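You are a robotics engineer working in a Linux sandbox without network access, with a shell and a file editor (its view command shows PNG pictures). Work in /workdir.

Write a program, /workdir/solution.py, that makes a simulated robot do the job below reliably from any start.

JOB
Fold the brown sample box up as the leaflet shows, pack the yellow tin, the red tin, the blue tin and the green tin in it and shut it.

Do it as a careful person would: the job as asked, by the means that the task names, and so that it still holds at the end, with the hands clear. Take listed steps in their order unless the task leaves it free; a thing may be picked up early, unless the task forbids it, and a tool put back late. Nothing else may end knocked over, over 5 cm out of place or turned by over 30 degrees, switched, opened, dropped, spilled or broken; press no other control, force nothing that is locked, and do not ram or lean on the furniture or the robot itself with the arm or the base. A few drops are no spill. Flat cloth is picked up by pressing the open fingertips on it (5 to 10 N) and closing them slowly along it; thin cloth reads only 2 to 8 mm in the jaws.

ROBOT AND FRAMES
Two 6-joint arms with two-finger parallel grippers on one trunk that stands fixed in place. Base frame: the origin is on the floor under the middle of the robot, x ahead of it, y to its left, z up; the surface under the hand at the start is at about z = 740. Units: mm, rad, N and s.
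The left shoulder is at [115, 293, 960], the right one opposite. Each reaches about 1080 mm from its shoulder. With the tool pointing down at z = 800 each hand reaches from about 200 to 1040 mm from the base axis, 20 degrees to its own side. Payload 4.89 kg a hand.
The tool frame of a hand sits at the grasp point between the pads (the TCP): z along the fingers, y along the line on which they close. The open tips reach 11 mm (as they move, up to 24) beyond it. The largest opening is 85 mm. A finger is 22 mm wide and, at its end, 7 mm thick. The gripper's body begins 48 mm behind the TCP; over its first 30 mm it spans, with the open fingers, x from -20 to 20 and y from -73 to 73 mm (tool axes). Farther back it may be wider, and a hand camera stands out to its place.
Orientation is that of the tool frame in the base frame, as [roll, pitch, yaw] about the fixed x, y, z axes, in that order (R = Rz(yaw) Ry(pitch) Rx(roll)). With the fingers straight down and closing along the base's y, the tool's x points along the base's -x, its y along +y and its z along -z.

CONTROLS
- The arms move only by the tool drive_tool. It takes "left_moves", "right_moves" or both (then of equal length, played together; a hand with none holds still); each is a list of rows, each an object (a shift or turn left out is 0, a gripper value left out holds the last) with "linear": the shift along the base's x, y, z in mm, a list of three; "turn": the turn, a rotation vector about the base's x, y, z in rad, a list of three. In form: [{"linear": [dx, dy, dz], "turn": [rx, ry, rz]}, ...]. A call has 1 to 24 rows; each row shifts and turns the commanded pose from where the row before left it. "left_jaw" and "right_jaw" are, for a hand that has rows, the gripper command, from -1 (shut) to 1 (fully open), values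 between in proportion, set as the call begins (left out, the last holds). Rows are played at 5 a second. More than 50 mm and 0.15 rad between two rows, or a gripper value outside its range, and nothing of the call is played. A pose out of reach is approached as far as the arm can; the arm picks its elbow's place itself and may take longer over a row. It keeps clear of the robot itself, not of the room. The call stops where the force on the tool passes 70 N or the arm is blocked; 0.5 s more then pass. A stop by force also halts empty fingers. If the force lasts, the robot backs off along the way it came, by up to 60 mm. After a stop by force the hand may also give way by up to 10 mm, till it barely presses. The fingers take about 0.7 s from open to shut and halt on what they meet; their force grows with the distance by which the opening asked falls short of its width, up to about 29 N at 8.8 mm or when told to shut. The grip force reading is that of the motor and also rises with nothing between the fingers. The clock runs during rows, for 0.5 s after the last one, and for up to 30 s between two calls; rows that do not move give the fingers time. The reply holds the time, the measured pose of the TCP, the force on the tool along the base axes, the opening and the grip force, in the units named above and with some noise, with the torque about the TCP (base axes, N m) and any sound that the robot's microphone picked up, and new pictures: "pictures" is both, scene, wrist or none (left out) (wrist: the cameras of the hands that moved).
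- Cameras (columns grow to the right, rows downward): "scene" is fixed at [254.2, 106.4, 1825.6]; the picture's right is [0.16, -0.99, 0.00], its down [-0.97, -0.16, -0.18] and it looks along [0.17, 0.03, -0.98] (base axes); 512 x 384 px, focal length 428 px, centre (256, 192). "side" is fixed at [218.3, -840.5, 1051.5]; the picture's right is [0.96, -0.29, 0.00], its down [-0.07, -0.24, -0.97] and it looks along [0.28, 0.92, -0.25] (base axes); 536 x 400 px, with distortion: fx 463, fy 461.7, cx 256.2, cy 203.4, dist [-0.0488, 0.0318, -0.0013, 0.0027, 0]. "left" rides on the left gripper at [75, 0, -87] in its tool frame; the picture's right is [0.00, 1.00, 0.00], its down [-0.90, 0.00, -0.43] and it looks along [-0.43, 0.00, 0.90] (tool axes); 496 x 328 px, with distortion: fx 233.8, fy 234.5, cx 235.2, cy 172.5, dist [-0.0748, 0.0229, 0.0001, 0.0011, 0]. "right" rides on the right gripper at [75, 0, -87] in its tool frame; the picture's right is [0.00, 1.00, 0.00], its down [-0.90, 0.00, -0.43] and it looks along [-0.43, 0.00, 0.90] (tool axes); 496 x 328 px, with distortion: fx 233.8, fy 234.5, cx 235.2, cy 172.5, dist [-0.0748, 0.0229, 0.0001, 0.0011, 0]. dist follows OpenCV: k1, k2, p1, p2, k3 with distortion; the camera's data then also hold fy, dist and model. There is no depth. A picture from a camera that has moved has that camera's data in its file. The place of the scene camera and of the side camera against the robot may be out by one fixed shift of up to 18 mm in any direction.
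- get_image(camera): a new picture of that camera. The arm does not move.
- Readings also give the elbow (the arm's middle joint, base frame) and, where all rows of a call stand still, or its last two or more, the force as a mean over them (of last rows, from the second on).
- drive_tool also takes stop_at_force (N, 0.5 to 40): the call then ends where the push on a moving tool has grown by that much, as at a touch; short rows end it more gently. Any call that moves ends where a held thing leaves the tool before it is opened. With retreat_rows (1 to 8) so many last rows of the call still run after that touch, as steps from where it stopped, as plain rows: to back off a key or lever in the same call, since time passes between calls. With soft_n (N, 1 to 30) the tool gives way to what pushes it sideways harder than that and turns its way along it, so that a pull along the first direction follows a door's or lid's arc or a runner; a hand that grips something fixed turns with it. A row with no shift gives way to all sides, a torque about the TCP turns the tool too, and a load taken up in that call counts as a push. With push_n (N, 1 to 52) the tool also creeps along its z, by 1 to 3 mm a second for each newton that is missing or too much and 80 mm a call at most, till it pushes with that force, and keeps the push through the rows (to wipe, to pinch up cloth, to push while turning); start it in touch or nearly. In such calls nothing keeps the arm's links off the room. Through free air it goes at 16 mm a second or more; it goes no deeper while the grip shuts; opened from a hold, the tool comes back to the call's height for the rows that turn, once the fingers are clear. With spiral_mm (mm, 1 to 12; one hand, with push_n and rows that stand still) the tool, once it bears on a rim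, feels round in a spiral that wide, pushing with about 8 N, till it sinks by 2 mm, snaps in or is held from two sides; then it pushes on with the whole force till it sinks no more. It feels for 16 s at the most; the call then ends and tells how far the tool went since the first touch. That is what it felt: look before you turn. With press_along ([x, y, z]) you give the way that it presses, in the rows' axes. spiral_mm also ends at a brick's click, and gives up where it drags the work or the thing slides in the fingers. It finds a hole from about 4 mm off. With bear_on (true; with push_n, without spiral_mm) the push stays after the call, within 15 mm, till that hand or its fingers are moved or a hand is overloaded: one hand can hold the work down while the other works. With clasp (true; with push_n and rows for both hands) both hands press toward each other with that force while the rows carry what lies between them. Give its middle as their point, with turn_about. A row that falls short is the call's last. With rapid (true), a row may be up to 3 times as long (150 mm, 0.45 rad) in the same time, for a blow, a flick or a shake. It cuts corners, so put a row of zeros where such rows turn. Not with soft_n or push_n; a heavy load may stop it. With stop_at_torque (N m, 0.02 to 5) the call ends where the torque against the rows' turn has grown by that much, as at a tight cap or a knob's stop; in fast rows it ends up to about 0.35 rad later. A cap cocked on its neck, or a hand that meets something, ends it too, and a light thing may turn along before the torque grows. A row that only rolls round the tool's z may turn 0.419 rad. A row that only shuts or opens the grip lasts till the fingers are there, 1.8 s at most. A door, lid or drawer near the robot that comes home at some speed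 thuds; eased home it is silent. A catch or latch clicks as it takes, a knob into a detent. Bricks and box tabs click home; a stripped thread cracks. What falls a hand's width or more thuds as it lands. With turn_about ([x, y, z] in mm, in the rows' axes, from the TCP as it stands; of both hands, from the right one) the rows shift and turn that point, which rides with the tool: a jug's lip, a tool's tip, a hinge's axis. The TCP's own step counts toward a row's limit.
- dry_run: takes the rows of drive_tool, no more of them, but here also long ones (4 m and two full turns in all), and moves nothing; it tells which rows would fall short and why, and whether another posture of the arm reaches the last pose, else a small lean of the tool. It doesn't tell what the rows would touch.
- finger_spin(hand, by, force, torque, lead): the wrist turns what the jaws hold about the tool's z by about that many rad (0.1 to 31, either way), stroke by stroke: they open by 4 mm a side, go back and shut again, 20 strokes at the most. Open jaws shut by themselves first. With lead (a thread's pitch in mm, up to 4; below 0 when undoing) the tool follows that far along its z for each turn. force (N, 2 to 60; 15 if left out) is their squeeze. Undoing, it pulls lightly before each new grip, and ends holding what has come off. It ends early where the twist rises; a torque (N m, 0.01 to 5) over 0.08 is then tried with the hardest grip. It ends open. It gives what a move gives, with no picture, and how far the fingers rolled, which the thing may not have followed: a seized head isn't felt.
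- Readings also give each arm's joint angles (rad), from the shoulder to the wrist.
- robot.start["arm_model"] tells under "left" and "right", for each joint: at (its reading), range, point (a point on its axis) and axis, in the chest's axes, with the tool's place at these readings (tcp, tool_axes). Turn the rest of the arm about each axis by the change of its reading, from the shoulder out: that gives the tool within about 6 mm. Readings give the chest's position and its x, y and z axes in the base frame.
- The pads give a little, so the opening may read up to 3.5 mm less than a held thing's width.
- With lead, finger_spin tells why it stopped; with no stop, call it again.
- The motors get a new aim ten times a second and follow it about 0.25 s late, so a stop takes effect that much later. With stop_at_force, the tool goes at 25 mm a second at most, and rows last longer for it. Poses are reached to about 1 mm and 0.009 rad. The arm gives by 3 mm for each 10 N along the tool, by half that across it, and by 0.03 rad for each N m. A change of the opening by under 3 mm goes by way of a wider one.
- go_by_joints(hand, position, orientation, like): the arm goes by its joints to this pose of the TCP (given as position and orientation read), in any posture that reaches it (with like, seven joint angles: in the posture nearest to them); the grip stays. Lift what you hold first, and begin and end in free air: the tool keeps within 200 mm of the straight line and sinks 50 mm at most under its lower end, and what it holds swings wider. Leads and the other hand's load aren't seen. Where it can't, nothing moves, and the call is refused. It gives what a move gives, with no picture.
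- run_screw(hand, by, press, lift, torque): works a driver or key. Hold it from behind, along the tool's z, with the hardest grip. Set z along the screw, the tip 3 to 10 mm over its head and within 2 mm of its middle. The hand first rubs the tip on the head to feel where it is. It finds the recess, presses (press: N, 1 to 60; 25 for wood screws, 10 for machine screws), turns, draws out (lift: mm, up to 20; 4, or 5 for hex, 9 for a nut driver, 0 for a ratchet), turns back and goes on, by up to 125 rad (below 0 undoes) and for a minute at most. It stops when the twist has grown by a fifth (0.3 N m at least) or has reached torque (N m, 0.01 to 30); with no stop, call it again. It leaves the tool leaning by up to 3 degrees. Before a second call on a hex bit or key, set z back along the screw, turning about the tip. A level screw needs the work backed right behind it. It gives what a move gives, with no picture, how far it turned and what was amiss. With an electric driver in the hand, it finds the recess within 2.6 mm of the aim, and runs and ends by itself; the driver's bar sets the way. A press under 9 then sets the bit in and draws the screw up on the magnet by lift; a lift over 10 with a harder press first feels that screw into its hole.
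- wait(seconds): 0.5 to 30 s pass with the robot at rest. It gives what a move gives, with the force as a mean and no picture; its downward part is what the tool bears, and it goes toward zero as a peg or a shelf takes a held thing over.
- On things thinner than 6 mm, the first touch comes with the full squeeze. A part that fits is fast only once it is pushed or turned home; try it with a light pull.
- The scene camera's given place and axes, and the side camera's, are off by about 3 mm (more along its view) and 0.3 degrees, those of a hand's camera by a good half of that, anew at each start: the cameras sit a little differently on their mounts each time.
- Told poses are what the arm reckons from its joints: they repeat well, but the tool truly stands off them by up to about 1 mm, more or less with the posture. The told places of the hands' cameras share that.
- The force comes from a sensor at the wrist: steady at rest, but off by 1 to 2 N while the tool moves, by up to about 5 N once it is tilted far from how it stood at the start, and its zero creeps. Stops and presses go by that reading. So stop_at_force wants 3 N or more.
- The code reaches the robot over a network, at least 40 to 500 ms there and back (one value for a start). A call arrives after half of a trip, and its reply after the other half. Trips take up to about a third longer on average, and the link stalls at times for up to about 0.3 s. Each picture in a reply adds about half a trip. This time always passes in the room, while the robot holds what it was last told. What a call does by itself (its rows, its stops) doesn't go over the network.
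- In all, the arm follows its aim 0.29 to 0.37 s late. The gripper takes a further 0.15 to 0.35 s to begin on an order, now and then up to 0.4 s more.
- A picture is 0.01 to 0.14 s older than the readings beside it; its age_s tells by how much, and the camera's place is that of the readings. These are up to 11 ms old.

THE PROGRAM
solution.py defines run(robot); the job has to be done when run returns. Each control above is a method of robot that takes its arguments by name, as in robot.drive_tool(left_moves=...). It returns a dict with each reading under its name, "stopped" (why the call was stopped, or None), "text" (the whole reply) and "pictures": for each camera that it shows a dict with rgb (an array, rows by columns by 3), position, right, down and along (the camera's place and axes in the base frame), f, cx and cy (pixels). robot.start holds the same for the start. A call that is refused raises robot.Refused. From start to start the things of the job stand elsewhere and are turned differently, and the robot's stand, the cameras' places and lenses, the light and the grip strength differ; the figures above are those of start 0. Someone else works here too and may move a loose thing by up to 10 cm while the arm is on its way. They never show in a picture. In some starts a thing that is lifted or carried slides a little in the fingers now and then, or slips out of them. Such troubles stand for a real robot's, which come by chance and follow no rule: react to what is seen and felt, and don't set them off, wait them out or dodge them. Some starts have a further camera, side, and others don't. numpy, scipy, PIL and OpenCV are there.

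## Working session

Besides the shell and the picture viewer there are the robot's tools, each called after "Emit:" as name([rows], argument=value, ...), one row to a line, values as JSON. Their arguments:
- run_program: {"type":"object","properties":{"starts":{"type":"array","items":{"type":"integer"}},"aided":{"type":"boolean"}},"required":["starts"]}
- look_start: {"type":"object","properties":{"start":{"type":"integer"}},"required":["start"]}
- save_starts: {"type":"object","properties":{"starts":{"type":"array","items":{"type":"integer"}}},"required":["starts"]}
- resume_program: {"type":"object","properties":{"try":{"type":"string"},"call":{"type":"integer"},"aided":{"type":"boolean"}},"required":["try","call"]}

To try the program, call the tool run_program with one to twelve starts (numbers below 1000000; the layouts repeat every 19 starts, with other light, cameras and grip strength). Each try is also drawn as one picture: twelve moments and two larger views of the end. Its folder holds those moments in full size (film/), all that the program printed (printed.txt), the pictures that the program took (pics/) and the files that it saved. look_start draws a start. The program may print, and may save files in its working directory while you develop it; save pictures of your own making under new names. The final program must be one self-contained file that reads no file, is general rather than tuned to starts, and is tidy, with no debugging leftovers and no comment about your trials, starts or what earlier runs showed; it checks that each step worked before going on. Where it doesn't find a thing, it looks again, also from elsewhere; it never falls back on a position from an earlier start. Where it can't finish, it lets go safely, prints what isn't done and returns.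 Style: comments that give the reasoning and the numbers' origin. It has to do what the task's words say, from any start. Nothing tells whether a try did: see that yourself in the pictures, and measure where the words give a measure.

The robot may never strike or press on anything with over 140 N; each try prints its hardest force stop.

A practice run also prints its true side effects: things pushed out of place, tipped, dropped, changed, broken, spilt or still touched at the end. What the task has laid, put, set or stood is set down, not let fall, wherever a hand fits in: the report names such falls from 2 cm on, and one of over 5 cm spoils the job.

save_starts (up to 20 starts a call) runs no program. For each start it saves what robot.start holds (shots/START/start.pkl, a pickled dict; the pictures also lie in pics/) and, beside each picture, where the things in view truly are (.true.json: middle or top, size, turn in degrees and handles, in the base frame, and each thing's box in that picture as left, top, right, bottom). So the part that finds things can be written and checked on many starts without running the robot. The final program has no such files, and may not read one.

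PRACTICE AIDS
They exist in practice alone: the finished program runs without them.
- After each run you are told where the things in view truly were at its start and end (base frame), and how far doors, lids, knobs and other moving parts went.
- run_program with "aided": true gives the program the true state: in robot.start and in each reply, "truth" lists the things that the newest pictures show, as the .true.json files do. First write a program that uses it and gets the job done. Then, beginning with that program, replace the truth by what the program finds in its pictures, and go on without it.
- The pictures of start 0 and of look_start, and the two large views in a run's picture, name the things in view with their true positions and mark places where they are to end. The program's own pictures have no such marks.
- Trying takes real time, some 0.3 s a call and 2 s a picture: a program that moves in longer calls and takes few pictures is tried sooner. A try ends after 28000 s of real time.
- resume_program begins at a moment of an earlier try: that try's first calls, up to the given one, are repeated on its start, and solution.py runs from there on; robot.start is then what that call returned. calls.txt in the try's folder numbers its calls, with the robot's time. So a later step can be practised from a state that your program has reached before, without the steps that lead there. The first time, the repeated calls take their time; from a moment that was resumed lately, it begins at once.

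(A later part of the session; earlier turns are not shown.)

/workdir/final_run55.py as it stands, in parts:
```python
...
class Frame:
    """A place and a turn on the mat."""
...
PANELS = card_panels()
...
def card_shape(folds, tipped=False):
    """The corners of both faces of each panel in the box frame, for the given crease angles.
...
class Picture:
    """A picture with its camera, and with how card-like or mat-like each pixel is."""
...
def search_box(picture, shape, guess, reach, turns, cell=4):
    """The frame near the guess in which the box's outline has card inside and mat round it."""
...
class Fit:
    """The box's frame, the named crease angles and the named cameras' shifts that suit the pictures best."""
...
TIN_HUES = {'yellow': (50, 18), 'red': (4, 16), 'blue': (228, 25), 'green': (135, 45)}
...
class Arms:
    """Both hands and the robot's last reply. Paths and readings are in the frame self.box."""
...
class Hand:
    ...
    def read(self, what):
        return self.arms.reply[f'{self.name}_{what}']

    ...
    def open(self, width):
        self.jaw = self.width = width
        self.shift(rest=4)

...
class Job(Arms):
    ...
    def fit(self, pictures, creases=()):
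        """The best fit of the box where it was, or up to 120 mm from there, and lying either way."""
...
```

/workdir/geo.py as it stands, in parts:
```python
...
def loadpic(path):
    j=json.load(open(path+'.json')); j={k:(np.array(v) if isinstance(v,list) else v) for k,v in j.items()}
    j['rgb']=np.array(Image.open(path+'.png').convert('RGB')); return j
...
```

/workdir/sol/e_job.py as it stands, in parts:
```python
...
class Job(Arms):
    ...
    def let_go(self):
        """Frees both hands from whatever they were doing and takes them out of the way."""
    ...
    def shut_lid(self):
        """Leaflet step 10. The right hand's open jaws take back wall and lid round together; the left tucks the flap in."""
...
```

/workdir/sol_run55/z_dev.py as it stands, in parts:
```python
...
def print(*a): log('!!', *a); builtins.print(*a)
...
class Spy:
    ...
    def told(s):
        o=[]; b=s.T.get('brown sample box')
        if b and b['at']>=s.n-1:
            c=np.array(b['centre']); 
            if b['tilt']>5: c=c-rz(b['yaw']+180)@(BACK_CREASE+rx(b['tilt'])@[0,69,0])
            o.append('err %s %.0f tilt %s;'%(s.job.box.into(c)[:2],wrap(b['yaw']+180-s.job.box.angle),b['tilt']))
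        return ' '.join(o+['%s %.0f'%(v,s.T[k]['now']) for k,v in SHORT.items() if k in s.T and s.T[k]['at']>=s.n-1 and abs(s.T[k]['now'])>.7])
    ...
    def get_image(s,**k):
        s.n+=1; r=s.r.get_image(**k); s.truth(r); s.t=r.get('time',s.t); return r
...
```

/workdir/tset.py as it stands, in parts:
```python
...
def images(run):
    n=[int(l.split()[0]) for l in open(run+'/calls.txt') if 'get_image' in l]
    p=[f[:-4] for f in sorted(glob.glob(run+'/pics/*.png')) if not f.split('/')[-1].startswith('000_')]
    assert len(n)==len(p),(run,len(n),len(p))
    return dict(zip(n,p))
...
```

```bash
cd /workdir; cat sol/z_dev.py; cat mk; sed -n 1,132p sol/a_base.py; ls runs/055_start235; sed -n 365,410p runs/055_start235/calls.txt | cut -c1-260
```

```text
# ---- development wrapper (not part of the final program)
import inspect, pickle, base64, builtins, traceback, time as _time
np.set_printoptions(precision=1, suppress=True, linewidth=200)
_log = open('log.txt', 'w')
def log(*a): _log.write(' '.join(str(x) for x in a) + '\n'); _log.flush()
def print(*a): log('!!', *a); builtins.print(*a)
SHORT={'left side':'S+','right side':'S-','left front ear':'fe+','right front ear':'fe-','front wall':'FW','wall top':'WT','inner wall':'IW','left back ear':'be+','right back ear':'be-','back wall':'BW','lid':'Lid','left lid wing':'w+','right lid wing':'w-','lid flap':'Fl'}
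def short(k): return {'side':'S','front ear':'fe','back ear':'be','wing':'w'}[k[0]]+'+-'[k[1]<0] if isinstance(k,tuple) else SHORT.get(k,SHORT.get('lid '+k))
class Spy:
    def __init__(s, robot): s.r=robot; s.start=robot.start; s.Refused=robot.Refused; s.n=0; s.job=None; s.T={}; s.t=0
    def where(s):
        f=[x for x in inspect.stack(0)[2:] if x.function not in('drive','move','shift','<lambda>','attempt','run','<module>','wait','picture','<listcomp>','go')]
        return '/'.join('%s:%d'%(x.function,x.lineno) if k==0 else x.function for k,x in enumerate(f[:2]))
    def truth(s,r):
        T=r.get('truth')
        if not T: return
        for t in (T['things'] if isinstance(T,dict) else T): s.T[t['name'].replace('brown sample box ','')]=dict(t,at=s.n)
    def told(s):
        o=[]; b=s.T.get('brown sample box')
        if b and b['at']>=s.n-1:
            c=np.array(b['centre']); 
            if b['tilt']>5: c=c-rz(b['yaw']+180)@(BACK_CREASE+rx(b['tilt'])@[0,69,0])
            o.append('err %s %.0f tilt %s;'%(s.job.box.into(c)[:2],wrap(b['yaw']+180-s.job.box.angle),b['tilt']))
        return ' '.join(o+['%s %.0f'%(v,s.T[k]['now']) for k,v in SHORT.items() if k in s.T and s.T[k]['at']>=s.n-1 and abs(s.T[k]['now'])>.7])
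    def drive_tool(s,**k):
        s.n+=1; r=s.r.drive_tool(**k); j=s.job; j.reply=r; s.t=r['time']
        hs=[h for h in j.hands if h.name+'_moves' in k]
        snd=[l for l in r['text'].split('\n') if not l.startswith(('left','right','chest','time','stopped','stops so')) or 'out of reach' in l]
        st=str(r['stopped'] or '')
        log('#%d t%.0f %s'%(s.n,r['time'],s.where()),*['|%s %s F%s w%.1f'%(h.name[0],h.tip(),h.force().round().astype(int),h.read('width')) for h in hs],*['o%s'%h.force().round().astype(int) for h in j.hands if h not in hs and h.pressing],
            ('touch' if 'changed by' in st else 'left-tool' if 'held thing' in st else 'STOP '+st[:200]) if st else '',' '.join(snd)[:250])
        return r
    def wait(s,**k): s.n+=1; r=s.r.wait(**k); s.t=r['time']; return r
    def get_image(s,**k):
        s.n+=1; r=s.r.get_image(**k); s.truth(r); s.t=r.get('time',s.t); return r
    def side(s,tag=''):
        if 'side' in s.start['pictures'] or RESUME:
            try: s.get_image(camera='side'); log('  T #%d'%s.n,tag,s.told())
            except Exception as e: log('no side',e)
_fit=Job.fit
def fit(self,pictures,creases=()):
    f=_fit(self,pictures,creases); old=self.box; self.box=f.frame; sp=self.robot
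    log('  L #%d %s'%(sp.n,pictures[0].name),'(%.1f %.1f %.1f) gap %.1f n%d %.2f'%(f.frame.x,f.frame.y,f.frame.angle,f.frame.gap(old),f.hits,f.share),'' if f.good(old) else 'BAD','tipped'*f.tipped,*['%s=%.0f~0'%(short(c),f.folds[c]) for c in creases],'| T',sp.told())
    pickle.dump(dict(pics=[(p.data,p.name,self.mounts.get(p.name,(0,0,0))) for p in pictures],box=(old.x,old.y,old.angle),folds=self.folds,tipped=self.tipped,creases=creases,T=sp.T),open('look%03d.pkl'%sp.n,'wb'))
    self.box=old
    return f
Job.fit=fit
_tins=Job.tins_in
def tins_in(self,picture,middle,half):
    t=_tins(self,picture,middle,half); sp=self.robot
    log('  tins #%d %s'%(sp.n,picture.name),*['%s %s err %s'%(c,self.box.into(p)[:2],(np.array(sp.T[c+' tin']['centre'])-p) if c+' tin' in sp.T else '') for c,p in t.items()])
    return t
Job.tins_in=tins_in
_ft=find_tin
def find_tin(picture,colour,middle,half,top=TIN_TOP):
    r=_ft(picture,colour,middle,half,top)
    if np.max(half)==50: log('  close',colour,'%.2f'%r[0],(r[1]-middle)[:2])
    return r
def run(robot):
    sp=Spy(robot); job=Job(sp); sp.job=job; skip=0
    if RESUME:
        st=pickle.loads(base64.b64decode(RESUME)); skip=st['k']; job.box=Frame(*st['box']); job.mat=Mat.__new__(Mat); job.mat.distance=cv2.imdecode(st['mat'],0)-60.; job.mat.widest=st['widest']
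        for a in('folds','tipped','mounts','packed'): setattr(job,a,st[a])
        for h in job.hands: h.pose,h.jaw,h.width,h.pressing,h.zero=st[h.name]
        job.first=st['first']
    try:
        for k,(name,step) in enumerate(job.steps()):
            if k<skip: continue
            if k>=STOP: break
            log('== %d %s (call %d, t %.0f)'%(k,name,sp.n,sp.t))
            if job.mat is not None:
                st=dict(k=k,first=job.first,box=(job.box.x,job.box.y,job.box.angle),mat=cv2.imencode('.png',np.clip(job.mat.distance+60,0,255).astype(np.uint8))[1],widest=job.mat.widest,**{a:getattr(job,a) for a in('folds','tipped','mounts','packed')},**{h.name:(h.pose,h.jaw,h.width,h.pressing,h.zero) for h in job.hands})
                pickle.dump(st,open('state%02d.pkl'%k,'wb'))
            if k==1 and job.mat: log('mounts',job.mounts,'widest',job.mat.widest)
            ok=job.attempt(name,step)
            if SIDE and k>0 or not ok: sp.side()
            if not ok: print('Not done:',name); return
        print('done' if STOP>30 else 'stopped early')
    except Exception:
        print(traceback.format_exc())
#!/bin/bash
# mk final | mk dev [STOP] [SIDE] [statefile]
cd /workdir
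if [ $1 = final ]; then cat sol/[a-e]_*.py > solution.py; else
cat sol/[a-e]_*.py sol/z_dev.py > solution.py
echo "STOP=${2:-99}; SIDE=${3:-0}" >> solution.py
if [ -n "$4" ]; then echo "RESUME='$(base64 -w0 $4)'" >> solution.py; else echo "RESUME=None" >> solution.py; fi
[ -f extra.py ] && cat extra.py >> solution.py
fi
python -c "import ast;ast.parse(open('solution.py').read())"; wc -l solution.py
"""Fold the sample box as its leaflet shows, pack the four tins and shut the lid.

One hand holds the card while the other folds. The box is found, and each fold is checked, by
fitting a hinged model of the card to its outline against the green mat. Lengths are in mm and
angles in degrees. The box frame has its origin on the mat under the middle of the box's floor,
X across the sides, Y toward the front wall and z up.
"""
import cv2
import numpy as np
from scipy.spatial.transform import Rotation

TABLE = 740.0  # height of the mat in the base frame
UP = np.array([0.0, 0.0, 1.0])
DOWN = np.diag([-1.0, 1.0, -1.0])  # tool at yaw 0: fingers down, closing along y, camera toward -x


class Trouble(Exception):
    """A step did not work."""


class Lost(Trouble):
    """The box is not where it was."""


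def turn(axis, degrees):
    return Rotation.from_rotvec(np.radians(degrees) * np.asarray(axis, float)).as_matrix()


def rx(degrees):
    return turn([1, 0, 0], degrees)


def rz(degrees):
    return turn(UP, degrees)


def cos(degrees):
    return np.cos(np.radians(degrees))


def sin(degrees):
    return np.sin(np.radians(degrees))


def heading(vector):
    return np.degrees(np.arctan2(vector[1], vector[0]))


def wrap(degrees, middle=0.0):
    return (degrees - middle + 180) % 360 - 180 + middle


class Frame:
    """A place and a turn on the mat."""

    def __init__(self, x, y, angle):
        self.x, self.y, self.angle = float(x), float(y), float(wrap(angle))
        self.origin = np.array([x, y, TABLE], float)
        self.axes = rz(angle)

    def out(self, points):
        return self.origin + np.asarray(points, float) @ self.axes.T

    def into(self, points):
        return (np.asarray(points, float) - self.origin) @ self.axes

    def shifted(self, dx, dy):
        return Frame(*self.out([dx, dy, 0])[:2], self.angle)

    def gap(self, other):
        """How far a point of the box is displaced between the two frames, at the most."""
        return np.hypot(self.x - other.x, self.y - other.y) + 150 * abs(sin(wrap(self.angle - other.angle) / 2)) * 2


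BASE = Frame(0, 0, 0)


# ---------------------------------------------------------------- the card

CARD = 2.6  # thickness; the creases lie in the card's middle plane


def mirrored(half):
    return half + [(-x, y) for x, y in reversed(half)]


def card_panels():
    """name: (parent, point on the crease, direction away from it, convex outline), as measured on the flat blank."""
    panels = {
        'floor': (None, None, None, mirrored([(86.5, -69), (86.5, 69)])),
        'front wall': ('floor', (0, 69), (0, 1), mirrored([(86.5, 69), (86.5, 117.4)])),
        'wall top': ('front wall', (0, 117.4), (0, 1), mirrored([(83, 117.4), (83, 124)])),
        'inner wall': ('wall top', (0, 124), (0, 1), mirrored([(83, 124), (80, 170)])),
        'back wall': ('floor', (0, -69), (0, -1), mirrored([(86.5, -117), (86.5, -69)])),
        'lid': ('back wall', (0, -117), (0, -1), mirrored([(82, -245), (82, -117)])),
        'flap': ('lid', (0, -245), (0, -1), mirrored([(66, -285), (77, -245)])),
    }
    for s in (1, -1):
        for name, parent, point, out, outline in [
            ('side', 'floor', (86.5, 0), (1, 0), [(86.5, -66), (134.5, -66), (134.5, 66), (86.5, 66)]),
            ('front ear', ('side', s), (0, 66), (0, 1), [(89, 66), (132, 66), (132, 107), (121, 126), (89, 126)]),
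            ('back ear', ('side', s), (0, -66), (0, -1), [(89, -66), (132, -66), (132, -101), (121, -121), (89, -121)]),
            ('tab', 'inner wall', (0, 170), (0, 1), [(29, 170), (66, 170), (63, 173.5), (32, 173.5)]),
            ('wing', 'lid', (82, 0), (1, 0), [(82, -124), (93, -127), (104, -135), (114, -149), (121.5, -167),
                                               (121.5, -223), (82, -238)]),
        ]:
            panels[name, s] = (parent, (s * point[0], point[1]), (s * out[0], out[1]), [(s * x, y) for x, y in outline])
    return panels


PANELS = card_panels()
BACK_CREASE = np.array([0, -69, CARD / 2])


def card_shape(folds, tipped=False):
    """The corners of both faces of each panel in the box frame, for the given crease angles.

    A tipped box lies on its back wall and lid, with the floor raised about its back crease.
    """
    placed, shape = {}, []
    for name, (parent, point, out, outline) in PANELS.items():
        if parent is None:
            axes = rx(folds['back wall'] if tipped else 0.0)
            shift = BACK_CREASE - axes @ BACK_CREASE
        else:
            point = np.array([*point, CARD / 2])
            fold = turn([out[1], -out[0], 0], folds.get(name, 0.0))
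            axes, shift = placed[parent]
            axes, shift = axes @ fold, shift + axes @ (point - fold @ point)
        placed[name] = axes, shift
        shape.append(np.array([(x, y, z) for z in (0, CARD) for x, y in outline]) @ axes.T + shift)
    return shape
calls.txt
film
film.png
pics
printed.txt
solution.py
365 785.7 s drive_tool
366 785.8 s get_image
367 787.1 s drive_tool
368 789.5 s drive_tool
369 789.5 s get_image
370 792.7 s drive_tool
371 795.0 s drive_tool
372 797.2 s drive_tool
373 802.4 s drive_tool
374 803.5 s drive_tool
375 808.4 s drive_tool
376 811.1 s drive_tool
377 812.6 s drive_tool
378 813.8 s drive_tool
379 815.5 s drive_tool
380 818.8 s drive_tool
381 821.0 s drive_tool
382 822.1 s drive_tool
383 824.4 s drive_tool
384 825.7 s drive_tool
385 828.3 s drive_tool
386 832.0 s drive_tool
387 832.1 s get_image
388 833.6 s drive_tool
389 836.2 s drive_tool
390 837.5 s drive_tool
391 839.6 s drive_tool
392 841.1 s drive_tool
393 844.1 s drive_tool
394 844.1 s get_image
395 846.9 s drive_tool
396 849.4 s drive_tool
397 850.9 s drive_tool
398 855.0 s drive_tool
399 856.1 s drive_tool
400 861.1 s drive_tool
401 863.8 s drive_tool
402 865.1 s drive_tool
403 866.6 s drive_tool
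404 867.7 s drive_tool
405 869.4 s drive_tool
406 872.8 s drive_tool
407 874.9 s drive_tool
408 876.0 s drive_tool
409 878.3 s drive_tool
410 879.6 s drive_tool
```

```bash
cd /workdir; cat tset.py | head -60; cat geo.py | head -60; cat extra_lid2.py; cat sol/b_vision.py; cat runs/055_start235/printed.txt
```

```text
# labelled tin looks -> v/tset.pkl : dict(data, mount, tag, truth={colour:(x,y,ztop)}, near=(colour) for close looks)
import glob,re,json,pickle,numpy as np
from geo import loadpic
def images(run):
    n=[int(l.split()[0]) for l in open(run+'/calls.txt') if 'get_image' in l]
    p=[f[:-4] for f in sorted(glob.glob(run+'/pics/*.png')) if not f.split('/')[-1].startswith('000_')]
    assert len(n)==len(p),(run,len(n),len(p))
    return dict(zip(n,p))
def vec(s): return np.array([float(x) for x in s.split()])
if __name__=='__main__':
    S=[]
    for run in sorted(glob.glob('runs/042_*')):
        s=int(run.split('start')[1]); I=images(run)
        T={t['name']:t for t in json.load(open(f'shots/{s%19}/pics/000_scene.true.json'))['things']}
        o=np.array([*T['brown sample box']['centre'][:2],740.])
        ev=[]; tip=None; held=None
        for l in open(run+'/log.txt'):
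            m=re.match(r'#(\d+) .*\|l \[([^\]]*)\]',l)
            if m: tip=vec(m[2])
            m=re.match(r'\s+miss #(\d+) (\w+) ([\d.]+) \[([^\]]*)\] T \[([^\]]*)\]',l)
            if m:
                t=vec(m[5]); ev.append((int(m[1]),'miss',{m[2]:o+np.array([*(tip[:2]-t[:2]),-t[2]+10])},o+[tip[0],tip[1],0]))
            m=re.match(r'\s+tins #(\d+) (\w+)(.*)',l)
            if m:
                ev.append((int(m[1]),m[2],{c:o+np.array([*vec(a),0])+vec(e)+[0,0,10] for c,a,e in re.findall(r'(\w+) \[([^\]]*)\] err \[([^\]]*)\]',m[3])},None))
        for k,(n,kind,tr,spot) in enumerate(ev):
            if kind=='miss': S.append(dict(path=I[n],tag=f'{s}#{n}',kind='close',truth=tr,spot=spot)); continue
            full=dict(tr)
            for c in ('yellow','red','blue','green'):
                if c in full: continue
                nxt=[e[2][c] for e in ev[k:] if c in e[2]]; prv=[e[2][c] for e in ev[:k] if c in e[2]]
                full[c]=(nxt or prv[::-1])[0]
            S.append(dict(path=I[n],tag=f'{s}#{n}',kind=kind,truth=full))
    for f in sorted(glob.glob('shots/*/pics/000_scene.true.json')+glob.glob('shots/*/pics/000_left.true.json')):
        T={t['name']:t for t in json.load(open(f))['things'] if t['name'].endswith(' tin')}
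        S.append(dict(path=f[:-10],tag='shot'+f.split('/')[1],kind='scene' if 'scene' in f else 'left',truth={k[:-4]:np.array(t['centre'])+[0,0,10] for k,t in T.items()}))
    for f in sorted(glob.glob('runs/041*/look*.pkl')+glob.glob('runs/03[2-5]*/look*.pkl')):
        d=pickle.load(open(f,'rb')); n=int(re.findall(r'look(\d+)',f)[0])
        T={k[:-4]:np.array(v['centre'])+[0,0,10] for k,v in d['T'].items() if k.endswith(' tin') and v['at']>=n-1}
        if (T and n>290) or n%4==0: S.append(dict(path=f,tag=f[5:8]+'_'+f.split('start')[1].split('/')[0]+f'#{n}',kind='look',truth=T))
    pickle.dump(S,open('v/tset.pkl','wb')); print(len(S),{k:sum(s['kind']==k for s in S) for k in ('close','scene','left','look')})
import json,numpy as np,cv2
from PIL import Image
def loadpic(path):
    j=json.load(open(path+'.json')); j={k:(np.array(v) if isinstance(v,list) else v) for k,v in j.items()}
    j['rgb']=np.array(Image.open(path+'.png').convert('RGB')); return j
def project(c,P):
    d=np.asarray(P,float)-c['position']; z=d@c['along']; x=d@c['right']/z; y=d@c['down']/z
    r2=x*x+y*y
    if 'dist' in c:
        k1,k2,p1,p2,k3=c['dist']; g=1+k1*r2+k2*r2*r2+k3*r2**3
        x,y=x*g+2*p1*x*y+p2*(r2+2*x*x),y*g+p1*(r2+2*y*y)+2*p2*x*y
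    u=c['f']*x+c['cx']; v=c.get('fy',c['f'])*y+c['cy']
    bad=(z<1)|(r2>2.5)
    return np.where(bad,-1e4,u),np.where(bad,-1e4,v)
_drive=Arms.drive
_seen=[0]
def drive(self,*a,**k):
    r=_drive(self,*a,**k); fn=[f.function for f in inspect.stack(0)]
    if 'shut_lid' in fn and not any(f in fn for f in('travel','stand_by','hold','press')):
        if len(a[0])==2: _seen[0]=1
        if _seen[0]:
            sp=self.robot
            for c in('left','right','scene','side'): sp.get_image(camera=c)
            t=sp.told(); log('    A #%d'%sp.n,t)
    return r
Arms.drive=drive
def attempt(self,name,step):
    try: step(); return True
    except Trouble as t: print(t)
Job.attempt=attempt


# ---------------------------------------------------------------- pictures

class Picture:
    """A picture with its camera, and with how card-like or mat-like each pixel is."""

    def __init__(self, data, name, mount=(0, 0, 0)):
        self.name = name
        self.data = data
        self.axes = np.array([data['right'], data['down'], data['along']], float)
        self.place = np.array(data['position'], float) + np.asarray(mount) @ self.axes
        self.rgb = cv2.GaussianBlur(np.asarray(data['rgb'], np.float32), (0, 0), 0.7)
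        self.rgb *= max(1.0, 70 / (self.rgb.mean() + 1))  # in a dim picture, shaded card would count as black
        red, green, blue = np.moveaxis(self.rgb, 2, 0)
        self.redness = red - green  # changes in proportion across an edge, so it places the edge
        # Ratios do not depend on the light's strength, and taken against the mat's own not on its colour either.
        # Red to green is then 0.14 for grey things and 0.21 for card; red to blue is 0.1 and 0.26, less in glare.
        # The tests on blue keep the arms' light blue caps out of the mat.
        greenish = (self.redness < -0.03 * (red + green + 20)) & (blue - green < -0.4 * self.redness) & (blue < 235)
        to_green, to_blue = [(red - other) / (red + other + 20) for other in (green, blue)]
        to_green -= np.median(np.append(to_green[greenish], -0.13))
        to_blue -= np.median(np.append(to_blue[greenish], -0.04))
        brightness = self.rgb.mean(2)
        self.mat = (to_green < 0.075) & (to_blue > -0.07) & (blue < 235)
        self.card = (to_green > 0.12) & (to_blue > 0.215 - brightness / 2500) & (brightness > 26)
        self.likeness = self.card.astype(np.float32) - self.mat

    def pixels(self, points, mount=(0, 0, 0)):
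        """Where base-frame points show, as array indices (column, row); far outside if out of view."""
        local = (points - self.place) @ self.axes.T - mount
        depth = np.maximum(local[..., 2], 1.0)
        x, y = local[..., 0] / depth, local[..., 1] / depth
        r2 = x * x + y * y
        k1, k2, p1, p2, k3 = self.data.get('dist', np.zeros(5))
        within = np.minimum(r2, 2.5)  # the lens model holds within the picture alone
        gain = 1 + within * (k1 + within * (k2 + within * k3)) + 2 * (p1 * y + p2 * x) * (r2 < 2.5)
        u = self.data['f'] * (x * gain + p2 * within) + self.data['cx']
        v = self.data.get('fy', self.data['f']) * (y * gain + p1 * within) + self.data['cy']
        return np.clip(np.stack([u, v], -1) - 0.5, -3000, 3000)

    def top_view(self, image, middle, half, cell, z=0.0):
        """The image laid on the level plane z above the mat: rows run along x, columns along y."""
        steps = [np.arange(-(h // cell), h // cell + 1) * cell for h in np.broadcast_to(half, 2)]
        x, y = np.meshgrid(middle[0] + steps[0], middle[1] + steps[1], indexing='ij')
        return sample(image, self.pixels(np.stack([x, y, np.full(x.shape, TABLE + z)], -1)))


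def sample(image, pixels):
    """The image's values at a 2-D array of pixels; 0 outside it."""
    return cv2.remap(image.astype(np.float32), pixels.astype(np.float32), None, cv2.INTER_LINEAR)


def fill(size, polygons):
    mask = np.zeros(size, np.uint8)
    for corners in polygons:
        cv2.fillConvexPoly(mask, cv2.convexHull(np.round(corners * 16).astype(np.int32)), 1, shift=4)
    return mask


def search_box(picture, shape, guess, reach, turns, cell=4):
    """The frame near the guess in which the box's outline has card inside and mat round it."""
    half = 340  # the flat blank reaches 293 from its origin
    view = picture.top_view(picture.likeness, guess.origin, reach + half, cell)
    size = 2 * (half // cell) + 1
    best = (-np.inf, guess)
    for angle in guess.angle + np.asarray(turns):
        shadows = []
        for corners in shape:  # raised panels hide the part of the mat that lies behind them
            ray = Frame(guess.x, guess.y, angle).out(corners) - picture.place
            on_mat = picture.place + ray * (TABLE - picture.place[2]) / np.minimum(ray[:, 2:], -30)
            shadows.append((on_mat - guess.origin)[:, 1::-1] / cell + size // 2)
        inside = fill((size, size), shadows)
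        ring = cv2.dilate(inside, np.ones((9, 9))) - inside
        rim = inside - cv2.erode(inside, np.ones((9, 9)))
        score = cv2.matchTemplate(view, (0.15 * inside + rim - 1.15 * ring).astype(np.float32), cv2.TM_CCORR)
        i, j = np.unravel_index(score.argmax(), score.shape)
        if score[i, j] > best[0]:
            best = (score[i, j], Frame(guess.x + (i - score.shape[0] // 2) * cell,
                                       guess.y + (j - score.shape[1] // 2) * cell, angle))
    return best[1]


def search_fold(pictures, frame, folds, tipped, name):
    """The angle of one crease at which the box's outline agrees best with the pictures."""
    def agreement(angle):
        shape = card_shape({**folds, name: angle}, tipped)
        return sum(p.likeness[fill(p.mat.shape, [p.pixels(frame.out(c)) for c in shape]) > 0].sum() for p in pictures)

    # Of angles that look alike, as when the panel shows against other card, the expected one is kept.
    expected = folds.get(name, 0.0)
    return max(expected + np.arange(-120, 61, 5.0), key=lambda a: agreement(a) - 4 * abs(a - expected) if a > -25 else -np.inf)


def outline_edges(picture, frame, shape, width):
    """Points of the box's outline and the card's edge found within width pixels of each.

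    Gives each point as two corners (indices) and a share between them, its outward direction in
    the picture and the edge's pixel; last comes the number of points that the picture can judge.
    """
    pixels = [picture.pixels(frame.out(corners)) for corners in shape]
    covered = fill(picture.mat.shape, pixels)
    first, second, share, start = [], [], [], 0
    for corners in pixels:
        hull = cv2.convexHull(corners.astype(np.float32), clockwise=False, returnPoints=False)[:, 0]
        for a, b in zip(hull, np.roll(hull, -1)):
            count = int(min(np.linalg.norm(corners[b] - corners[a]), 400) / 4)
            first += [start + a] * count
            second += [start + b] * count
            share += list((np.arange(count) + 0.5) / max(count, 1))
        start += len(corners)
    first, second, share = np.array(first, int), np.array(second, int), np.array(share)[:, None]
    corners, pixels = frame.out(np.vstack(shape)), np.vstack(pixels)
    at = picture.pixels(corners[first] * (1 - share) + corners[second] * share)
    along = pixels[second] - pixels[first]
    outward = along[:, ::-1] * [1, -1] / np.linalg.norm(along, axis=1, keepdims=True)

    steps = np.arange(-width - 3, width + 3.1, 0.5)
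    line = at[:, None] + outward[:, None] * steps[:, None]
    height, breadth = covered.shape
    in_view = ((at > 4) & (at < [breadth - 5, height - 5])).all(1)
    exposed = in_view & (sample(covered, line[:, (steps > 1.9) & (steps < 5.1)]).max(1) < 0.3)
    redness, likeness = sample(picture.redness, line), sample(picture.likeness, line)
    # An edge has card 3 pixels inside and mat 3 pixels outside; it lies where the redness falls fastest.
    fall = (redness[:, 4:-8] - redness[:, 8:-4]) * ((likeness[:, :-12] > 0.5) & (likeness[:, 12:] < -0.5))
    peak = (fall * (1 - 0.3 * np.abs(steps[6:-6]) / width)).argmax(1)
    weight = np.maximum(fall - 0.5 * fall.max(1, keepdims=True), 0) * (np.abs(np.arange(fall.shape[1]) - peak[:, None]) < 5)
    found = exposed & (weight.sum(1) > 0)
    offset = (weight @ steps[6:-6]) / (weight.sum(1) + 1e-9)
    # Mat inside the outline speaks against it. Card outside it says little, as wood has the same colour.
    inside, outside = likeness[:, np.abs(np.abs(steps) - 3) < 0.1].T
    counts = exposed * np.maximum(found | (inside < -0.5), 0.25 * (np.minimum(inside, outside) > 0.5))
    edge = at + outward * offset[:, None]
    return first[found], second[found], share[found], outward[found], edge[found], counts.sum()


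class Fit:
    """The box's frame, the named crease angles and the named cameras' shifts that suit the pictures best."""

    def __init__(self, pictures, frame, folds, tipped=False, creases=(), cameras=()):
        self.creases, self.cameras, self.tipped = list(creases), list(cameras), tipped
        self.folds = dict(folds)
        start = np.array([frame.x, frame.y, frame.angle] + [folds.get(c, 0.0) for c in creases] + [0.0] * 3 * len(cameras))
        # What the pictures leave open stays as it was thought to be. A hand camera sits within about
        # 2 mm of its told place, the scene camera within 18.
        spread = np.array([30, 30, 10] + [20] * len(creases) + [12 if c == 'scene' else 2 for c in cameras for _ in 'xyz'], float)
        values = start.copy()
        for width in (14, 8, 5, 3, 3):  # pixels; the band in which edges are sought narrows as the fit settles
            shape = self.take(values)
            edges = [outline_edges(picture, self.frame, shape, width) for picture in pictures]
            for _ in range(2):
                misses = self.misses(values, pictures, edges)
                slopes = np.array([self.misses(values + d, pictures, edges) - misses
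                                   for d in 0.1 * np.eye(len(values))]).T / 0.1
                weight = 1 / (1 + (misses / (width / 4)) ** 2) ** 2
                normal = slopes.T @ (slopes * weight[:, None]) + np.diag(spread ** -2)
                values = values - np.linalg.solve(normal, slopes.T @ (weight * misses) + (values - start) / spread ** 2)
        self.hits = int((np.abs(self.misses(values, pictures, edges)) < 2).sum())
        self.share = self.hits / max(sum(e[-1] for e in edges), 1)
        doubt = np.sqrt(np.diag(np.linalg.inv(normal))[:2])  # of the place, for an error of one pixel at each point
        self.sharp = self.hits > 40 and doubt.max() < 1.0

    def good(self, expected):
        """A box that seems to have left its expected frame needs the better proof."""
        return self.sharp and self.share > (0.6 if self.frame.gap(expected) < 12 else 0.75)

    def take(self, values):
        self.frame = Frame(*values[:3])
        self.folds.update(zip(self.creases, values[3:]))
        self.mounts = dict(zip(self.cameras, values[3 + len(self.creases):].reshape(-1, 3)))
        return card_shape(self.folds, self.tipped)

    def misses(self, values, pictures, edges):
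        corners = np.vstack(self.take(values))
        corners = self.frame.out(corners)
        misses = []
        for picture, (first, second, share, outward, edge, _) in zip(pictures, edges):
            mount = self.mounts.get(picture.name, np.zeros(3))
            at = picture.pixels(corners[first] * (1 - share) + corners[second] * share, mount)
            misses.append(((at - edge) * outward).sum(1))
        return np.concatenate(misses)
Trying to shut the lid: the lid is not shut
The box is folded, packed and shut.
```

```bash
cd /workdir; cat > mounts_of.py <<'E'
import sys,numpy as np
exec(open('final_run55.py').read())
from tset import images
from geo import loadpic
run_=sys.argv[1]; I=images(run_); ks=sorted(I)
class R:
    start=None
j=Job.__new__(Job); j.folds=dict.fromkeys(PANELS,0.0); j.tipped=False; j.packed=set()
P=[Picture(loadpic(I[k]),I[k].split('_')[-1]) for k in ks[:8]]
print([(k,I[k].split('/')[-1]) for k in ks[:8]])
fr=search_box(P[0],card_shape({}),Frame(480,-150,0),np.array([260,420]),np.arange(0,360,4))
j.box=Fit([P[0]],fr,j.folds).frame
j.box=j.fit([P[6]]).frame
f=Fit(P[3:7],j.box,{},cameras=('left','right')); print({k:v.round(2).tolist() for k,v in f.mounts.items()})
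E
python mounts_of.py runs/055_start235; python mounts_of.py runs/055_start230; sed -n 355,400p runs/055_start230/calls.txt | tr '\n' ';'
```

```text
[(2, '002_scene'), (3, '003_left'), (4, '004_right'), (6, '006_left'), (9, '010_left'), (13, '015_right'), (16, '019_right'), (19, '023_scene')]
{'left': [0.55, -2.83, -0.86], 'right': [1.03, -1.45, 4.42]}
[(2, '002_scene'), (3, '003_left'), (4, '004_right'), (6, '007_left'), (9, '011_left'), (13, '017_right'), (16, '021_right'), (19, '025_scene')]
{'left': [-0.36, -0.78, 3.39], 'right': [0.47, -0.76, 1.05]}
355 886.3 s drive_tool;356 886.7 s get_image;357 888.9 s drive_tool;358 891.7 s drive_tool;359 895.0 s drive_tool;360 895.3 s get_image;361 897.9 s drive_tool;362 902.4 s drive_tool;363 902.9 s get_image;364 905.5 s drive_tool;365 907.1 s drive_tool;366 907.5 s get_image;367 909.4 s drive_tool;368 912.0 s drive_tool;369 912.4 s get_image;370 916.1 s drive_tool;371 918.9 s drive_tool;372 921.3 s drive_tool;373 926.3 s drive_tool;374 927.9 s drive_tool;375 933.1 s drive_tool;376 936.2 s drive_tool;377 938.0 s drive_tool;378 939.4 s drive_tool;379 941.4 s drive_tool;380 945.1 s drive_tool;381 947.5 s drive_tool;382 949.0 s drive_tool;383 951.6 s drive_tool;384 953.3 s drive_tool;385 956.1 s drive_tool;386 960.1 s drive_tool;387 960.6 s get_image;388 963.2 s drive_tool;389 963.6 s get_image;390 965.4 s drive_tool;391 967.8 s drive_tool;392 970.6 s drive_tool;393 972.5 s drive_tool;394 975.1 s drive_tool;395 977.0 s drive_tool;396 980.2 s drive_tool;397 980.6 s get_image;398 983.7 s drive_tool;399 986.5 s drive_tool;400 988.4 s drive_tool;
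```

```bash
cd /workdir; cat > extra.py <<'E'
_drive=Arms.drive
def drive(self,*a,**k):
    r=_drive(self,*a,**k); fn=[f.function for f in inspect.stack(0)]
    if WATCH and not any(f in fn for f in('look',)):
        sp=self.robot
        for c in('side',): sp.get_image(camera=c)
        t=sp.told(); log('    A #%d'%sp.n,t)
    return r
Arms.drive=drive
WATCH=1
def run(robot):
    sp=Spy(robot); job=Job(sp); sp.job=job
    is235=abs(robot.start['time']-785.8)<10
    job.box=Frame(470,-159,5) if is235 else Frame(390,-54,6)
    job.mounts={'left': [0.55, -2.83, -0.86], 'right': [1.03, -1.45, 4.42]} if is235 else {'left': [-0.36, -0.78, 3.39], 'right': [0.47, -0.76, 1.05]}
    job.folds.update({'front wall':90,'wall top':88,'inner wall':92,'back wall':33,'flap':60})
    for s in(1,-1): job.folds.update({('side',s):90,('front ear',s):90,('back ear',s):86,('wing',s):97})
    job.packed=set(TIN_HUES); job.left.jaw=job.left.width=50; job.right.jaw=job.right.width=30
    try:
        try: job.shut_lid()
        except Trouble as t:
            print(t); job.let_go()
    except Exception: print(traceback.format_exc())
    builtins.print(open('log.txt').read())
E
./mk dev
```

```text
1465 solution.py
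```

Emit:
resume_program(try="055_start235", call=366, aided=true)

```text
start 235: the program ran to its end; ended at 843 s after 48 calls; force stops 0; side effects: none; picture: runs/056_start235/film.png
truly, at the start (base frame, mm): brown sample box middle [417.0, -208.0, 741.0], turned 152.0 degrees; yellow tin middle [373.0, 172.0, 754.0], turned -122.0 degrees; brown sample box inside top [416.0, -209.0, 743.0], turned 152.0 degrees; red tin middle [444.0, 174.0, 754.0], turned -108.0 degrees; blue tin middle [508.0, 144.0, 754.0], turned -94.0 degrees; green tin middle [579.0, 145.0, 754.0], turned -80.0 degrees; sample box leaflet middle [846.0, -217.0, 873.0], turned -108.0 degrees; brown sample box left front ear middle [559.0, -175.0, 741.0], turned to -0.0 degrees (shut 90.0, open 0.0); brown sample box left side middle [515.0, -259.0, 741.0], turned to -0.0 degrees (shut 90.0, open 0.0); brown sample box left back ear middle [472.0, -341.0, 741.0], turned to 0.0 degrees (shut 90.0, open 0.0); brown sample box front wall middle [460.0, -125.0, 741.0], turned to -0.0 degrees (shut 90.0, open 0.0); brown sample box wall top middle [473.0, -101.0, 741.0], turned to -0.0 degrees (shut 90.0, open 0.0); checked towel middle [776.0, 143.0, 760.0], its own corners [[819.0, 24.0, 741.0], [868.0, 79.0, 741.0], [669.0, 241.0, 743.0], [787.0, 135.0, 785.0]], 22% lying open; sample tray middle [476.0, 159.0, 744.0], turned -102.0 degrees; brown sample box inner wall middle [486.0, -77.0, 741.0], turned to -0.0 degrees (shut 90.0, open 0.0); brown sample box back wall middle [374.0, -290.0, 741.0], turned to -0.0 degrees (shut 90.0, open 0.0)
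truly, at the end (base frame, mm): brown sample box middle [461.0, -41.0, 741.0], turned -173.0 degrees; yellow tin middle [496.0, -65.0, 753.0], turned -167.0 degrees; brown sample box inside top [462.0, -43.0, 743.0], turned -173.0 degrees; red tin middle [432.0, -73.0, 753.0], turned -158.0 degrees; blue tin middle [490.0, -17.0, 753.0], turned -146.0 degrees; green tin middle [425.0, -24.0, 753.0], turned -134.0 degrees; brown sample box lid flap middle [478.0, -188.0, 907.0], turned to 58.5 degrees (shut 90.0, open 0.0); brown sample box lid middle [476.0, -172.0, 833.0], turned to 20.6 degrees (shut 90.0, open 0.0); sample tray middle [476.0, 159.0, 744.0], turned -102.0 degrees; brown sample box right lid wing middle [396.0, -166.0, 843.0], turned to 97.5 degrees (shut 90.0, open 0.0); brown sample box left lid wing middle [554.0, -148.0, 843.0], turned to 97.4 degrees (shut 90.0, open 0.0); yellow t-shirt middle [761.0, -580.0, 775.0], its own corners (two of the hem, then the upper outer ends) [[842.0, -585.0, 742.0], [766.0, -603.0, 741.0], [745.0, -482.0, 741.0], [822.0, -653.0, 743.0]], the middle of its top edge [669.0, -527.0, 742.0], 17% lying open; brown sample box back wall middle [471.0, -127.0, 758.0], turned to 43.9 degrees (shut 90.0, open 0.0); brown sample box wall top middle [454.0, 24.0, 789.0], turned to 93.7 degrees (shut 90.0, open 0.0); brown sample box right back ear middle [410.0, -114.0, 766.0], turned to 87.9 degrees (shut 90.0, open 0.0); brown sample box front wall middle [454.0, 28.0, 766.0], turned to 89.4 degrees (shut 90.0, open 0.0)
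truly, parts that move: brown sample box left front ear turns from 90 (shut) to 0 (open) degrees: -0 at the start, -14.4 to 159.6 on the way, 89.6 at the end; brown sample box left side turns from 90 (shut) to 0 (open) degrees: -0 at the start, -0 to 141.4 on the way, 90.7 at the end; brown sample box left back ear turns from 90 (shut) to 0 (open) degrees: 0 at the start, -14.4 to 158.6 on the way, 88.3 at the end; brown sample box front wall turns from 90 (shut) to 0 (open) degrees: -0 at the start, -0.1 to 90.7 on the way, 89.4 at the end; brown sample box wall top turns from 90 (shut) to 0 (open) degrees: -0 at the start, -0 to 96.1 on the way, 93.7 at the end; brown sample box inner wall turns from 90 (shut) to 0 (open) degrees: -0 at the start, -0 to 110.1 on the way, 85.5 at the end; brown sample box back wall turns from 90 (shut) to 0 (open) degrees: -0 at the start, -0.9 to 90.6 on the way, 43.9 at the end; brown sample box left lid wing turns from 90 (shut) to 0 (open) degrees: 0 at the start, 0 to 172 on the way, 97.4 at the end
90 WT 94 be+ 88 be- 87 BW 50 Lid 23 w+ 98 w- 98 Fl 59
#22 t815 shut_lid:1291/_run_code |l [  0.4 114.8  75. ] F[0 0 0] w60.4  
    A #23 err [ -2.1 119. ] 0 tilt 0; S+ 91 fe+ 90 fe- 90 FW 89 WT 94 IW 85 BW 50 Lid 23 w+ 98 Fl 59
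#24 t817 shut_lid:1293/_run_code |r [  0.9 -33.9  63.9] F[0 1 0] w84.8  
    A #25 err [ -2.1 119. ] 0 tilt 0; S+ 91 S- 90 fe+ 90 fe- 90 FW 89 WT 94 IW 86 BW 56 Lid 25 w+ 98
#26 t821 shut_lid:1294/_run_code |l [ 0.4 58.9 71.4] F[0 0 0] w60.4  
    A #27 err [ -2.1 119. ] 0 tilt 0; S+ 91 S- 90 WT 94 be+ 88 be- 87 BW 56 Lid 24 w+ 97 w- 98 Fl 59
#28 t823 shut_lid:1295/_run_code |l [ 0.5 64.6 60.6] F[ 0  0 -1] w60.4 |r [  0.1 -31.1  53.7] F[-1  1  0] w84.8  
    A #29 err [ -2.1 119. ] 0 tilt 0; S+ 91 S- 90 WT 94 IW 86 be+ 88 be- 88 BW 61 Lid 25 w+ 97 w- 98
#30 t824 shut_lid:1297/_run_code |l [  0.6 117.6  81.7] F[0 0 0] w60.4  
    A #31 err [ -2.1 119. ] 0 tilt 0; S+ 91 fe+ 90 fe- 90 FW 89 WT 94 IW 86 be+ 88 be- 88 BW 62 Lid 25
#32 t827 shut_lid:1298/_run_code |r [  0.5 -29.8  39.9] F[0 1 1] w84.8  
    A #33 err [ -2.1 119. ] 0 tilt 0; S+ 91 fe+ 90 fe- 90 FW 89 WT 94 IW 86 be+ 88 be- 88 BW 64 Lid 26
#34 t828 shut_lid:1299/_run_code |r [   0.9 -100.   150.4] F[ 0  1 -1] w85.2  
    A #35 err [ -2.1 119. ] 0 tilt 0; S+ 91 S- 90 fe+ 90 fe- 90 FW 89 WT 94 IW 86 be+ 88 Lid 21 Fl 58
#36 t831 stand_by:832/shut_lid |l [ 21.9 248.9 149.4] F[0 0 0] w60.4  
    A #37 err [ -2.1 119. ] 0 tilt 0; fe+ 90 fe- 90 FW 89 WT 94 IW 86 Lid 21 w+ 97 w- 98 Fl 58
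#38 t835 travel:568/shut_lid |r [  0.3 -69.6 131.2] F[0 1 0] w85.2  
    A #39 err [ -2.1 119. ] 0 tilt 0; fe+ 90 fe- 90 FW 89 WT 94 IW 86 BW 44 Lid 21 w+ 97 w- 98 Fl 58
  L #40 right (460.7 -40.8 6.9) gap 120.3 n141 0.99   Lid=24~0 BW=41~0 | T err [ 0.3 -0.3] 0 tilt 0; fe+ 90 fe- 90 FW 89 WT 94 IW 86 BW 44 Lid 21 w+ 97 w- 98 Fl 58
!! the lid is not shut
#41 t837 rise:575/let_go |l [ 25.6 129.3 198.2] F[1 0 0] w60.4  
    A #42 err [ 0.3 -0.3] 0 tilt 0; FW 89 WT 94 IW 86 be+ 88 be- 88 BW 44 Lid 21 w+ 97 w- 98 Fl 58
#43 t839 stand_by:832/let_go |l [ 57.9 395.8 198.8] F[0 0 0] w60.4  
    A #44 err [ 0.3 -0.3] 0 tilt 0; S+ 91 S- 90 WT 94 be+ 88 be- 88 BW 44 Lid 21 w+ 97 w- 98 Fl 58
#45 t841 rise:575/let_go |r [   1.6 -189.7  198.8] F[-1  1  0] w85.2  
    A #46 err [ 0.3 -0.3] 0 tilt 0; S+ 91 S- 90 be+ 88 be- 88 BW 44 Lid 21 w+ 97 w- 98 Fl 58
#47 t843 stand_by:832/let_go |r [ -39.4 -398.7  197.7] F[0 1 0] w85.2  
    A #48 err [ 0.3 -0.3] 0 tilt 0; fe+ 90 WT 94 be- 88 BW 44 Lid 21 w+ 97 w- 98 Fl 58
```

```bash
cd /workdir; ls runs/056_start235 runs/056_start235/pics | head -70; cut -c1-220 runs/056_start235/log.txt | head -30
```

```text
runs/056_start235:
calls.txt
film
film.png
log.txt
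look005.pkl
look040.pkl
pics
printed.txt
solution.py

runs/056_start235/pics:
416_left.json
416_left.png
418_side.json
418_side.png
420_side.json
420_side.png
421_left.json
421_left.png
424_side.json
424_side.png
426_side.json
426_side.png
428_side.json
428_side.png
430_side.json
430_side.png
432_side.json
432_side.png
434_side.json
434_side.png
436_side.json
436_side.png
438_side.json
438_side.png
440_side.json
440_side.png
442_side.json
442_side.png
444_side.json
444_side.png
446_side.json
446_side.png
448_side.json
448_side.png
450_side.json
450_side.png
452_side.json
452_side.png
454_side.json
454_side.png
457_side.json
457_side.png
458_right.json
458_right.png
460_side.json
460_side.png
462_side.json
462_side.png
464_side.json
464_side.png
466_side.json
466_side.png
#1 t787 stand_by:832/shut_lid |r [ -28.3 -328.4  167.5] F[-1  1  0] w30.0  
    A #2 err [8.1 1.3] 2 tilt 0; S+ 91 S- 89 fe+ 90 fe- 90 FW 89 WT 85 IW 94 be+ 88 be- 89 BW 38
#3 t789 travel:568/view |l [ -0.4  84.8 166.9] F[0 0 1] w50.4  
    A #4 err [8.1 1.3] 2 tilt 0; S+ 91 S- 89 fe+ 90 fe- 90 FW 89 WT 85 IW 94 w- 98 Fl 58
  L #5 left (476.6 -159.0 6.5) gap 10.7 n116 0.97   | T err [1.6 1.9] 0 tilt 0; S+ 91 S- 89 fe+ 90 fe- 90 FW 89 WT 85 IW 94 w- 98 Fl 58
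#6 t793 travel:568/shut_lid |l [-0.1 57.9 68.2] F[0 0 1] w60.4  
    A #7 err [1.6 1.9] 0 tilt 0; S+ 91 S- 89 fe+ 90 fe- 90 FW 89 WT 85 IW 94 be+ 88 be- 89 Fl 58
#8 t795 touch:580/press |l [-0.3 57.9 59.4] F[0 0 0] w60.4 touch 
    A #9 err [1.6 1.9] 0 tilt 0; S+ 91 S- 89 fe+ 90 fe- 90 FW 89 WT 85 IW 94 be+ 88 be- 89 Fl 58
#10 t798 press:587/shut_lid |l [ 0.1 55.2 54.8] F[-1 -4 14] w50.8  
    A #11 err [1.7 2.8] -1 tilt 1; S+ 91 S- 90 fe+ 90 fe- 90 FW 89 WT 94 IW 85 be+ 88 be- 89 Fl 58
#12 t803 travel:568/shut_lid |r [   0.2 -284.2  135.4] F[ 0  2 -1] w85.2 o[0 0 0]  
    A #13 err [ 3.4 26.8] -3 tilt 0; S+ 91 S- 90 fe+ 90 fe- 90 FW 89 WT 94 IW 85 be+ 88 be- 89 Fl 58
#14 t804 shut_lid:1285/_run_code |r [  -0.1 -263.8   60.3] F[ 0  2 -1] w85.2 o[ 0  0 -1]  
    A #15 err [ 3.4 26.8] -3 tilt 0; S+ 91 S- 90 fe+ 90 fe- 90 FW 89 WT 94 IW 85 be+ 88 be- 89 Fl 58
#16 t810 shut_lid:1287/_run_code |r [  0.1 -95.2  94.7] F[ 0  1 -1] w85.2 o[0 0 0]  
    A #17 err [ -2.1 119. ] -1 tilt 0; S+ 91 S- 90 WT 94 IW 85 be+ 88 be- 89 BW 48 w+ 98 Fl 58
#18 t812 shut_lid:1288/_run_code |r [  0.5 -40.9  74.5] F[ 0  1 -1] w84.8 o[-1  1 -1]  
    A #19 err [ -2.1 119. ] 0 tilt 0; S+ 91 S- 90 IW 85 be+ 88 be- 87 BW 50 Lid 23 w+ 98 w- 98 Fl 59
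#20 t814 lift_off:594/shut_lid |l [-0.3 57.9 59.1] F[ 0  0 -1] w60.4  
    A #21 err [ -2.1 119. ] 0 tilt 0; S+ 91 S- 90 WT 94 be+ 88 be- 87 BW 50 Lid 23 w+ 98 w- 98 Fl 59
#22 t815 shut_lid:1291/_run_code |l [  0.4 114.8  75. ] F[0 0 0] w60.4  
    A #23 err [ -2.1 119. ] 0 tilt 0; S+ 91 fe+ 90 fe- 90 FW 89 WT 94 IW 85 BW 50 Lid 23 w+ 98 Fl 59
#24 t817 shut_lid:1293/_run_code |r [  0.9 -33.9  63.9] F[0 1 0] w84.8  
    A #25 err [ -2.1 119. ] 0 tilt 0; S+ 91 S- 90 fe+ 90 fe- 90 FW 89 WT 94 IW 86 BW 56 Lid 25 w+ 98
#26 t821 shut_lid:1294/_run_code |l [ 0.4 58.9 71.4] F[0 0 0] w60.4  
    A #27 err [ -2.1 119. ] 0 tilt 0; S+ 91 S- 90 WT 94 be+ 88 be- 87 BW 56 Lid 24 w+ 97 w- 98 Fl 59
#28 t823 shut_lid:1295/_run_code |l [ 0.5 64.6 60.6] F[ 0  0 -1] w60.4 |r [  0.1 -31.1  53.7] F[-1  1  0] w84.8  
    A #29 err [ -2.1 119. ] 0 tilt 0; S+ 91 S- 90 WT 94 IW 86 be+ 88 be- 88 BW 61 Lid 25 w+ 97 w- 98
#30 t824 shut_lid:1297/_run_code |l [  0.6 117.6  81.7] F[0 0 0] w60.4  
```

```bash
cd /workdir; for f in runs/0{4,5}*/log.txt; do if grep -q "press:.*shut_lid" $f; then echo "$f: $(grep -B4 'press:.*shut_lid' $f | grep -E 'touch|press:|L #' | sed -e 's/.*T err/err/' -e 's/tilt.*//' -e 's/.*|l//' -e 's/.*L #.*//' | tr '\n' ' ') $(grep -A4 'press:.*shut_lid' $f | grep -o ' o\[[^]]*\]' | tr -d '\n')"; fi; done | cut -c1-230
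```

```text
runs/040_start15/log.txt: err [ 0.7 -1.5] -0   [ 0.2 57.8 58.9] F[0 0 0] w60.5 touch   [ 0.4 58.  58.6] F[-1  0 21] w61.6     o[ 0  0 21] o[-1  1 21] o[-1  0 21] o[-1  0 21]
runs/041_start11/log.txt: err [0.5 0.3] 0   [-0.3 57.8 58.9] F[1 0 1] w60.5 touch   [-0.1 58.2 58.4] F[ 0  1 18] w60.7     o[-2  0 21] o[-2  0 22] o[-1  0 22] o[-1  0 21]
runs/041_start13/log.txt: err [1.1 0.6] 0   [ 0.4 57.7 59.5] F[0 0 0] w60.3 touch   [ 0.3 57.7 58.7] F[ 1 -2 21] w61.1     o[ 1 -2 21] o[ 0 -2 21] o[ 0 -1 21] o[ 0  0 21]
runs/041_start16/log.txt: err [ 0.1 -0.1] 0   [ 0.2 57.9 59.3] F[0 0 1] w60.5 touch   [ 0.5 57.5 58.9] F[-2  0 24] w61.2     o[-1 -1 24] o[ 0  1 25] o[-1  0 25] o[-1  0 25]
runs/041_start18/log.txt: err [ 1.5 -1. ] 0   [-0.4 58.1 58.9] F[0 0 1] w60.5 touch   [-0.1 58.1 58.5] F[-1  0 20] w61.3     o[-1  0 20] o[-1  0 20] o[-1  0 20] o[-1  1 20]
runs/041_start23/log.txt: err [ 0.6 -2.4] 0   [ 1.1 57.4 59.2] F[1 1 1] w60.7 touch   [ 1.3 57.7 58.5] F[-1 -1 21] w62.5     o[-2 -1 22] o[-2 -1 22] o[-1  0 22] o[-1  1 22]
runs/041_start24/log.txt: err [ 0.5 -0.2] 0   [ 0.1 57.8 59.2] F[0 0 2] w60.7 touch   [ 0.4 57.2 58.3] F[-2  0 22] w61.7     o[-2  0 22] o[-2  0 22] o[-2  0 22] o[-2  0 22]
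runs/041_start25/log.txt: err [ 0.7 -2.8] -0   [ 0.1 58.1 59.2] F[0 0 2] w60.3 touch   [ 0.3 57.5 58.3] F[-2  1 23] w59.6     o[-2  1 24] o[-1  0 24] o[-1  1 25] o[-1  1 25]
runs/041_start28/log.txt: err [0. 0.] 0   [ 0.4 58.  58.9] F[ 0 -1  2] w60.4 touch   [ 0.5 57.8 58.4] F[-1  0 20] w61.2     o[-2  0 23] o[-2  0 23] o[-2  0 23] o[-2 -1 22]
runs/041_start31/log.txt: err [-0.3  0.7] -1   [ 0.2 57.4 59.4] F[1 0 1] w60.8 touch   [ 0.6 57.3 58.6] F[-2 -2 21] w61.6     o[-2  0 21] o[-1 -1 20] o[ 0 -1 21] o[ 0  0 21]
runs/041_start40/log.txt: err [-0.  -1.7] -0   [ 0.5 58.  59.2] F[-1  0  0] w60.5 touch   [ 0.6 57.9 58.8] F[-1  0 20] w61.6     o[-1  1 20] o[-2  0 21] o[-1  0 20] o[-1  0 20]
runs/041_start45/log.txt: err [ 0.4 -2.3] -0   [ 0.1 58.1 59.7] F[ 0 -1  1] w60.5 touch   [ 0.4 58.3 59.3] F[-2 -1 19] w61.7     o[-2  0 22] o[-2  0 21] o[-1  0 22] o[-1  0 21]
runs/041_start52/log.txt: err [-0.6  1.4] -0   [-0.2 58.4 59.7] F[ 0 -1  1] w60.4 touch   [ 0.4 58.2 59.1] F[-1  0 19] w61.2     o[-2  0 22] o[-1  0 20] o[-1  0 20] o[-1  0 20]
runs/056_start235/log.txt:  [-0.3 57.9 59.4] F[0 0 0] w60.4 touch   [ 0.1 55.2 54.8] F[-1 -4 14] w50.8     o[0 0 0] o[ 0  0 -1]
```

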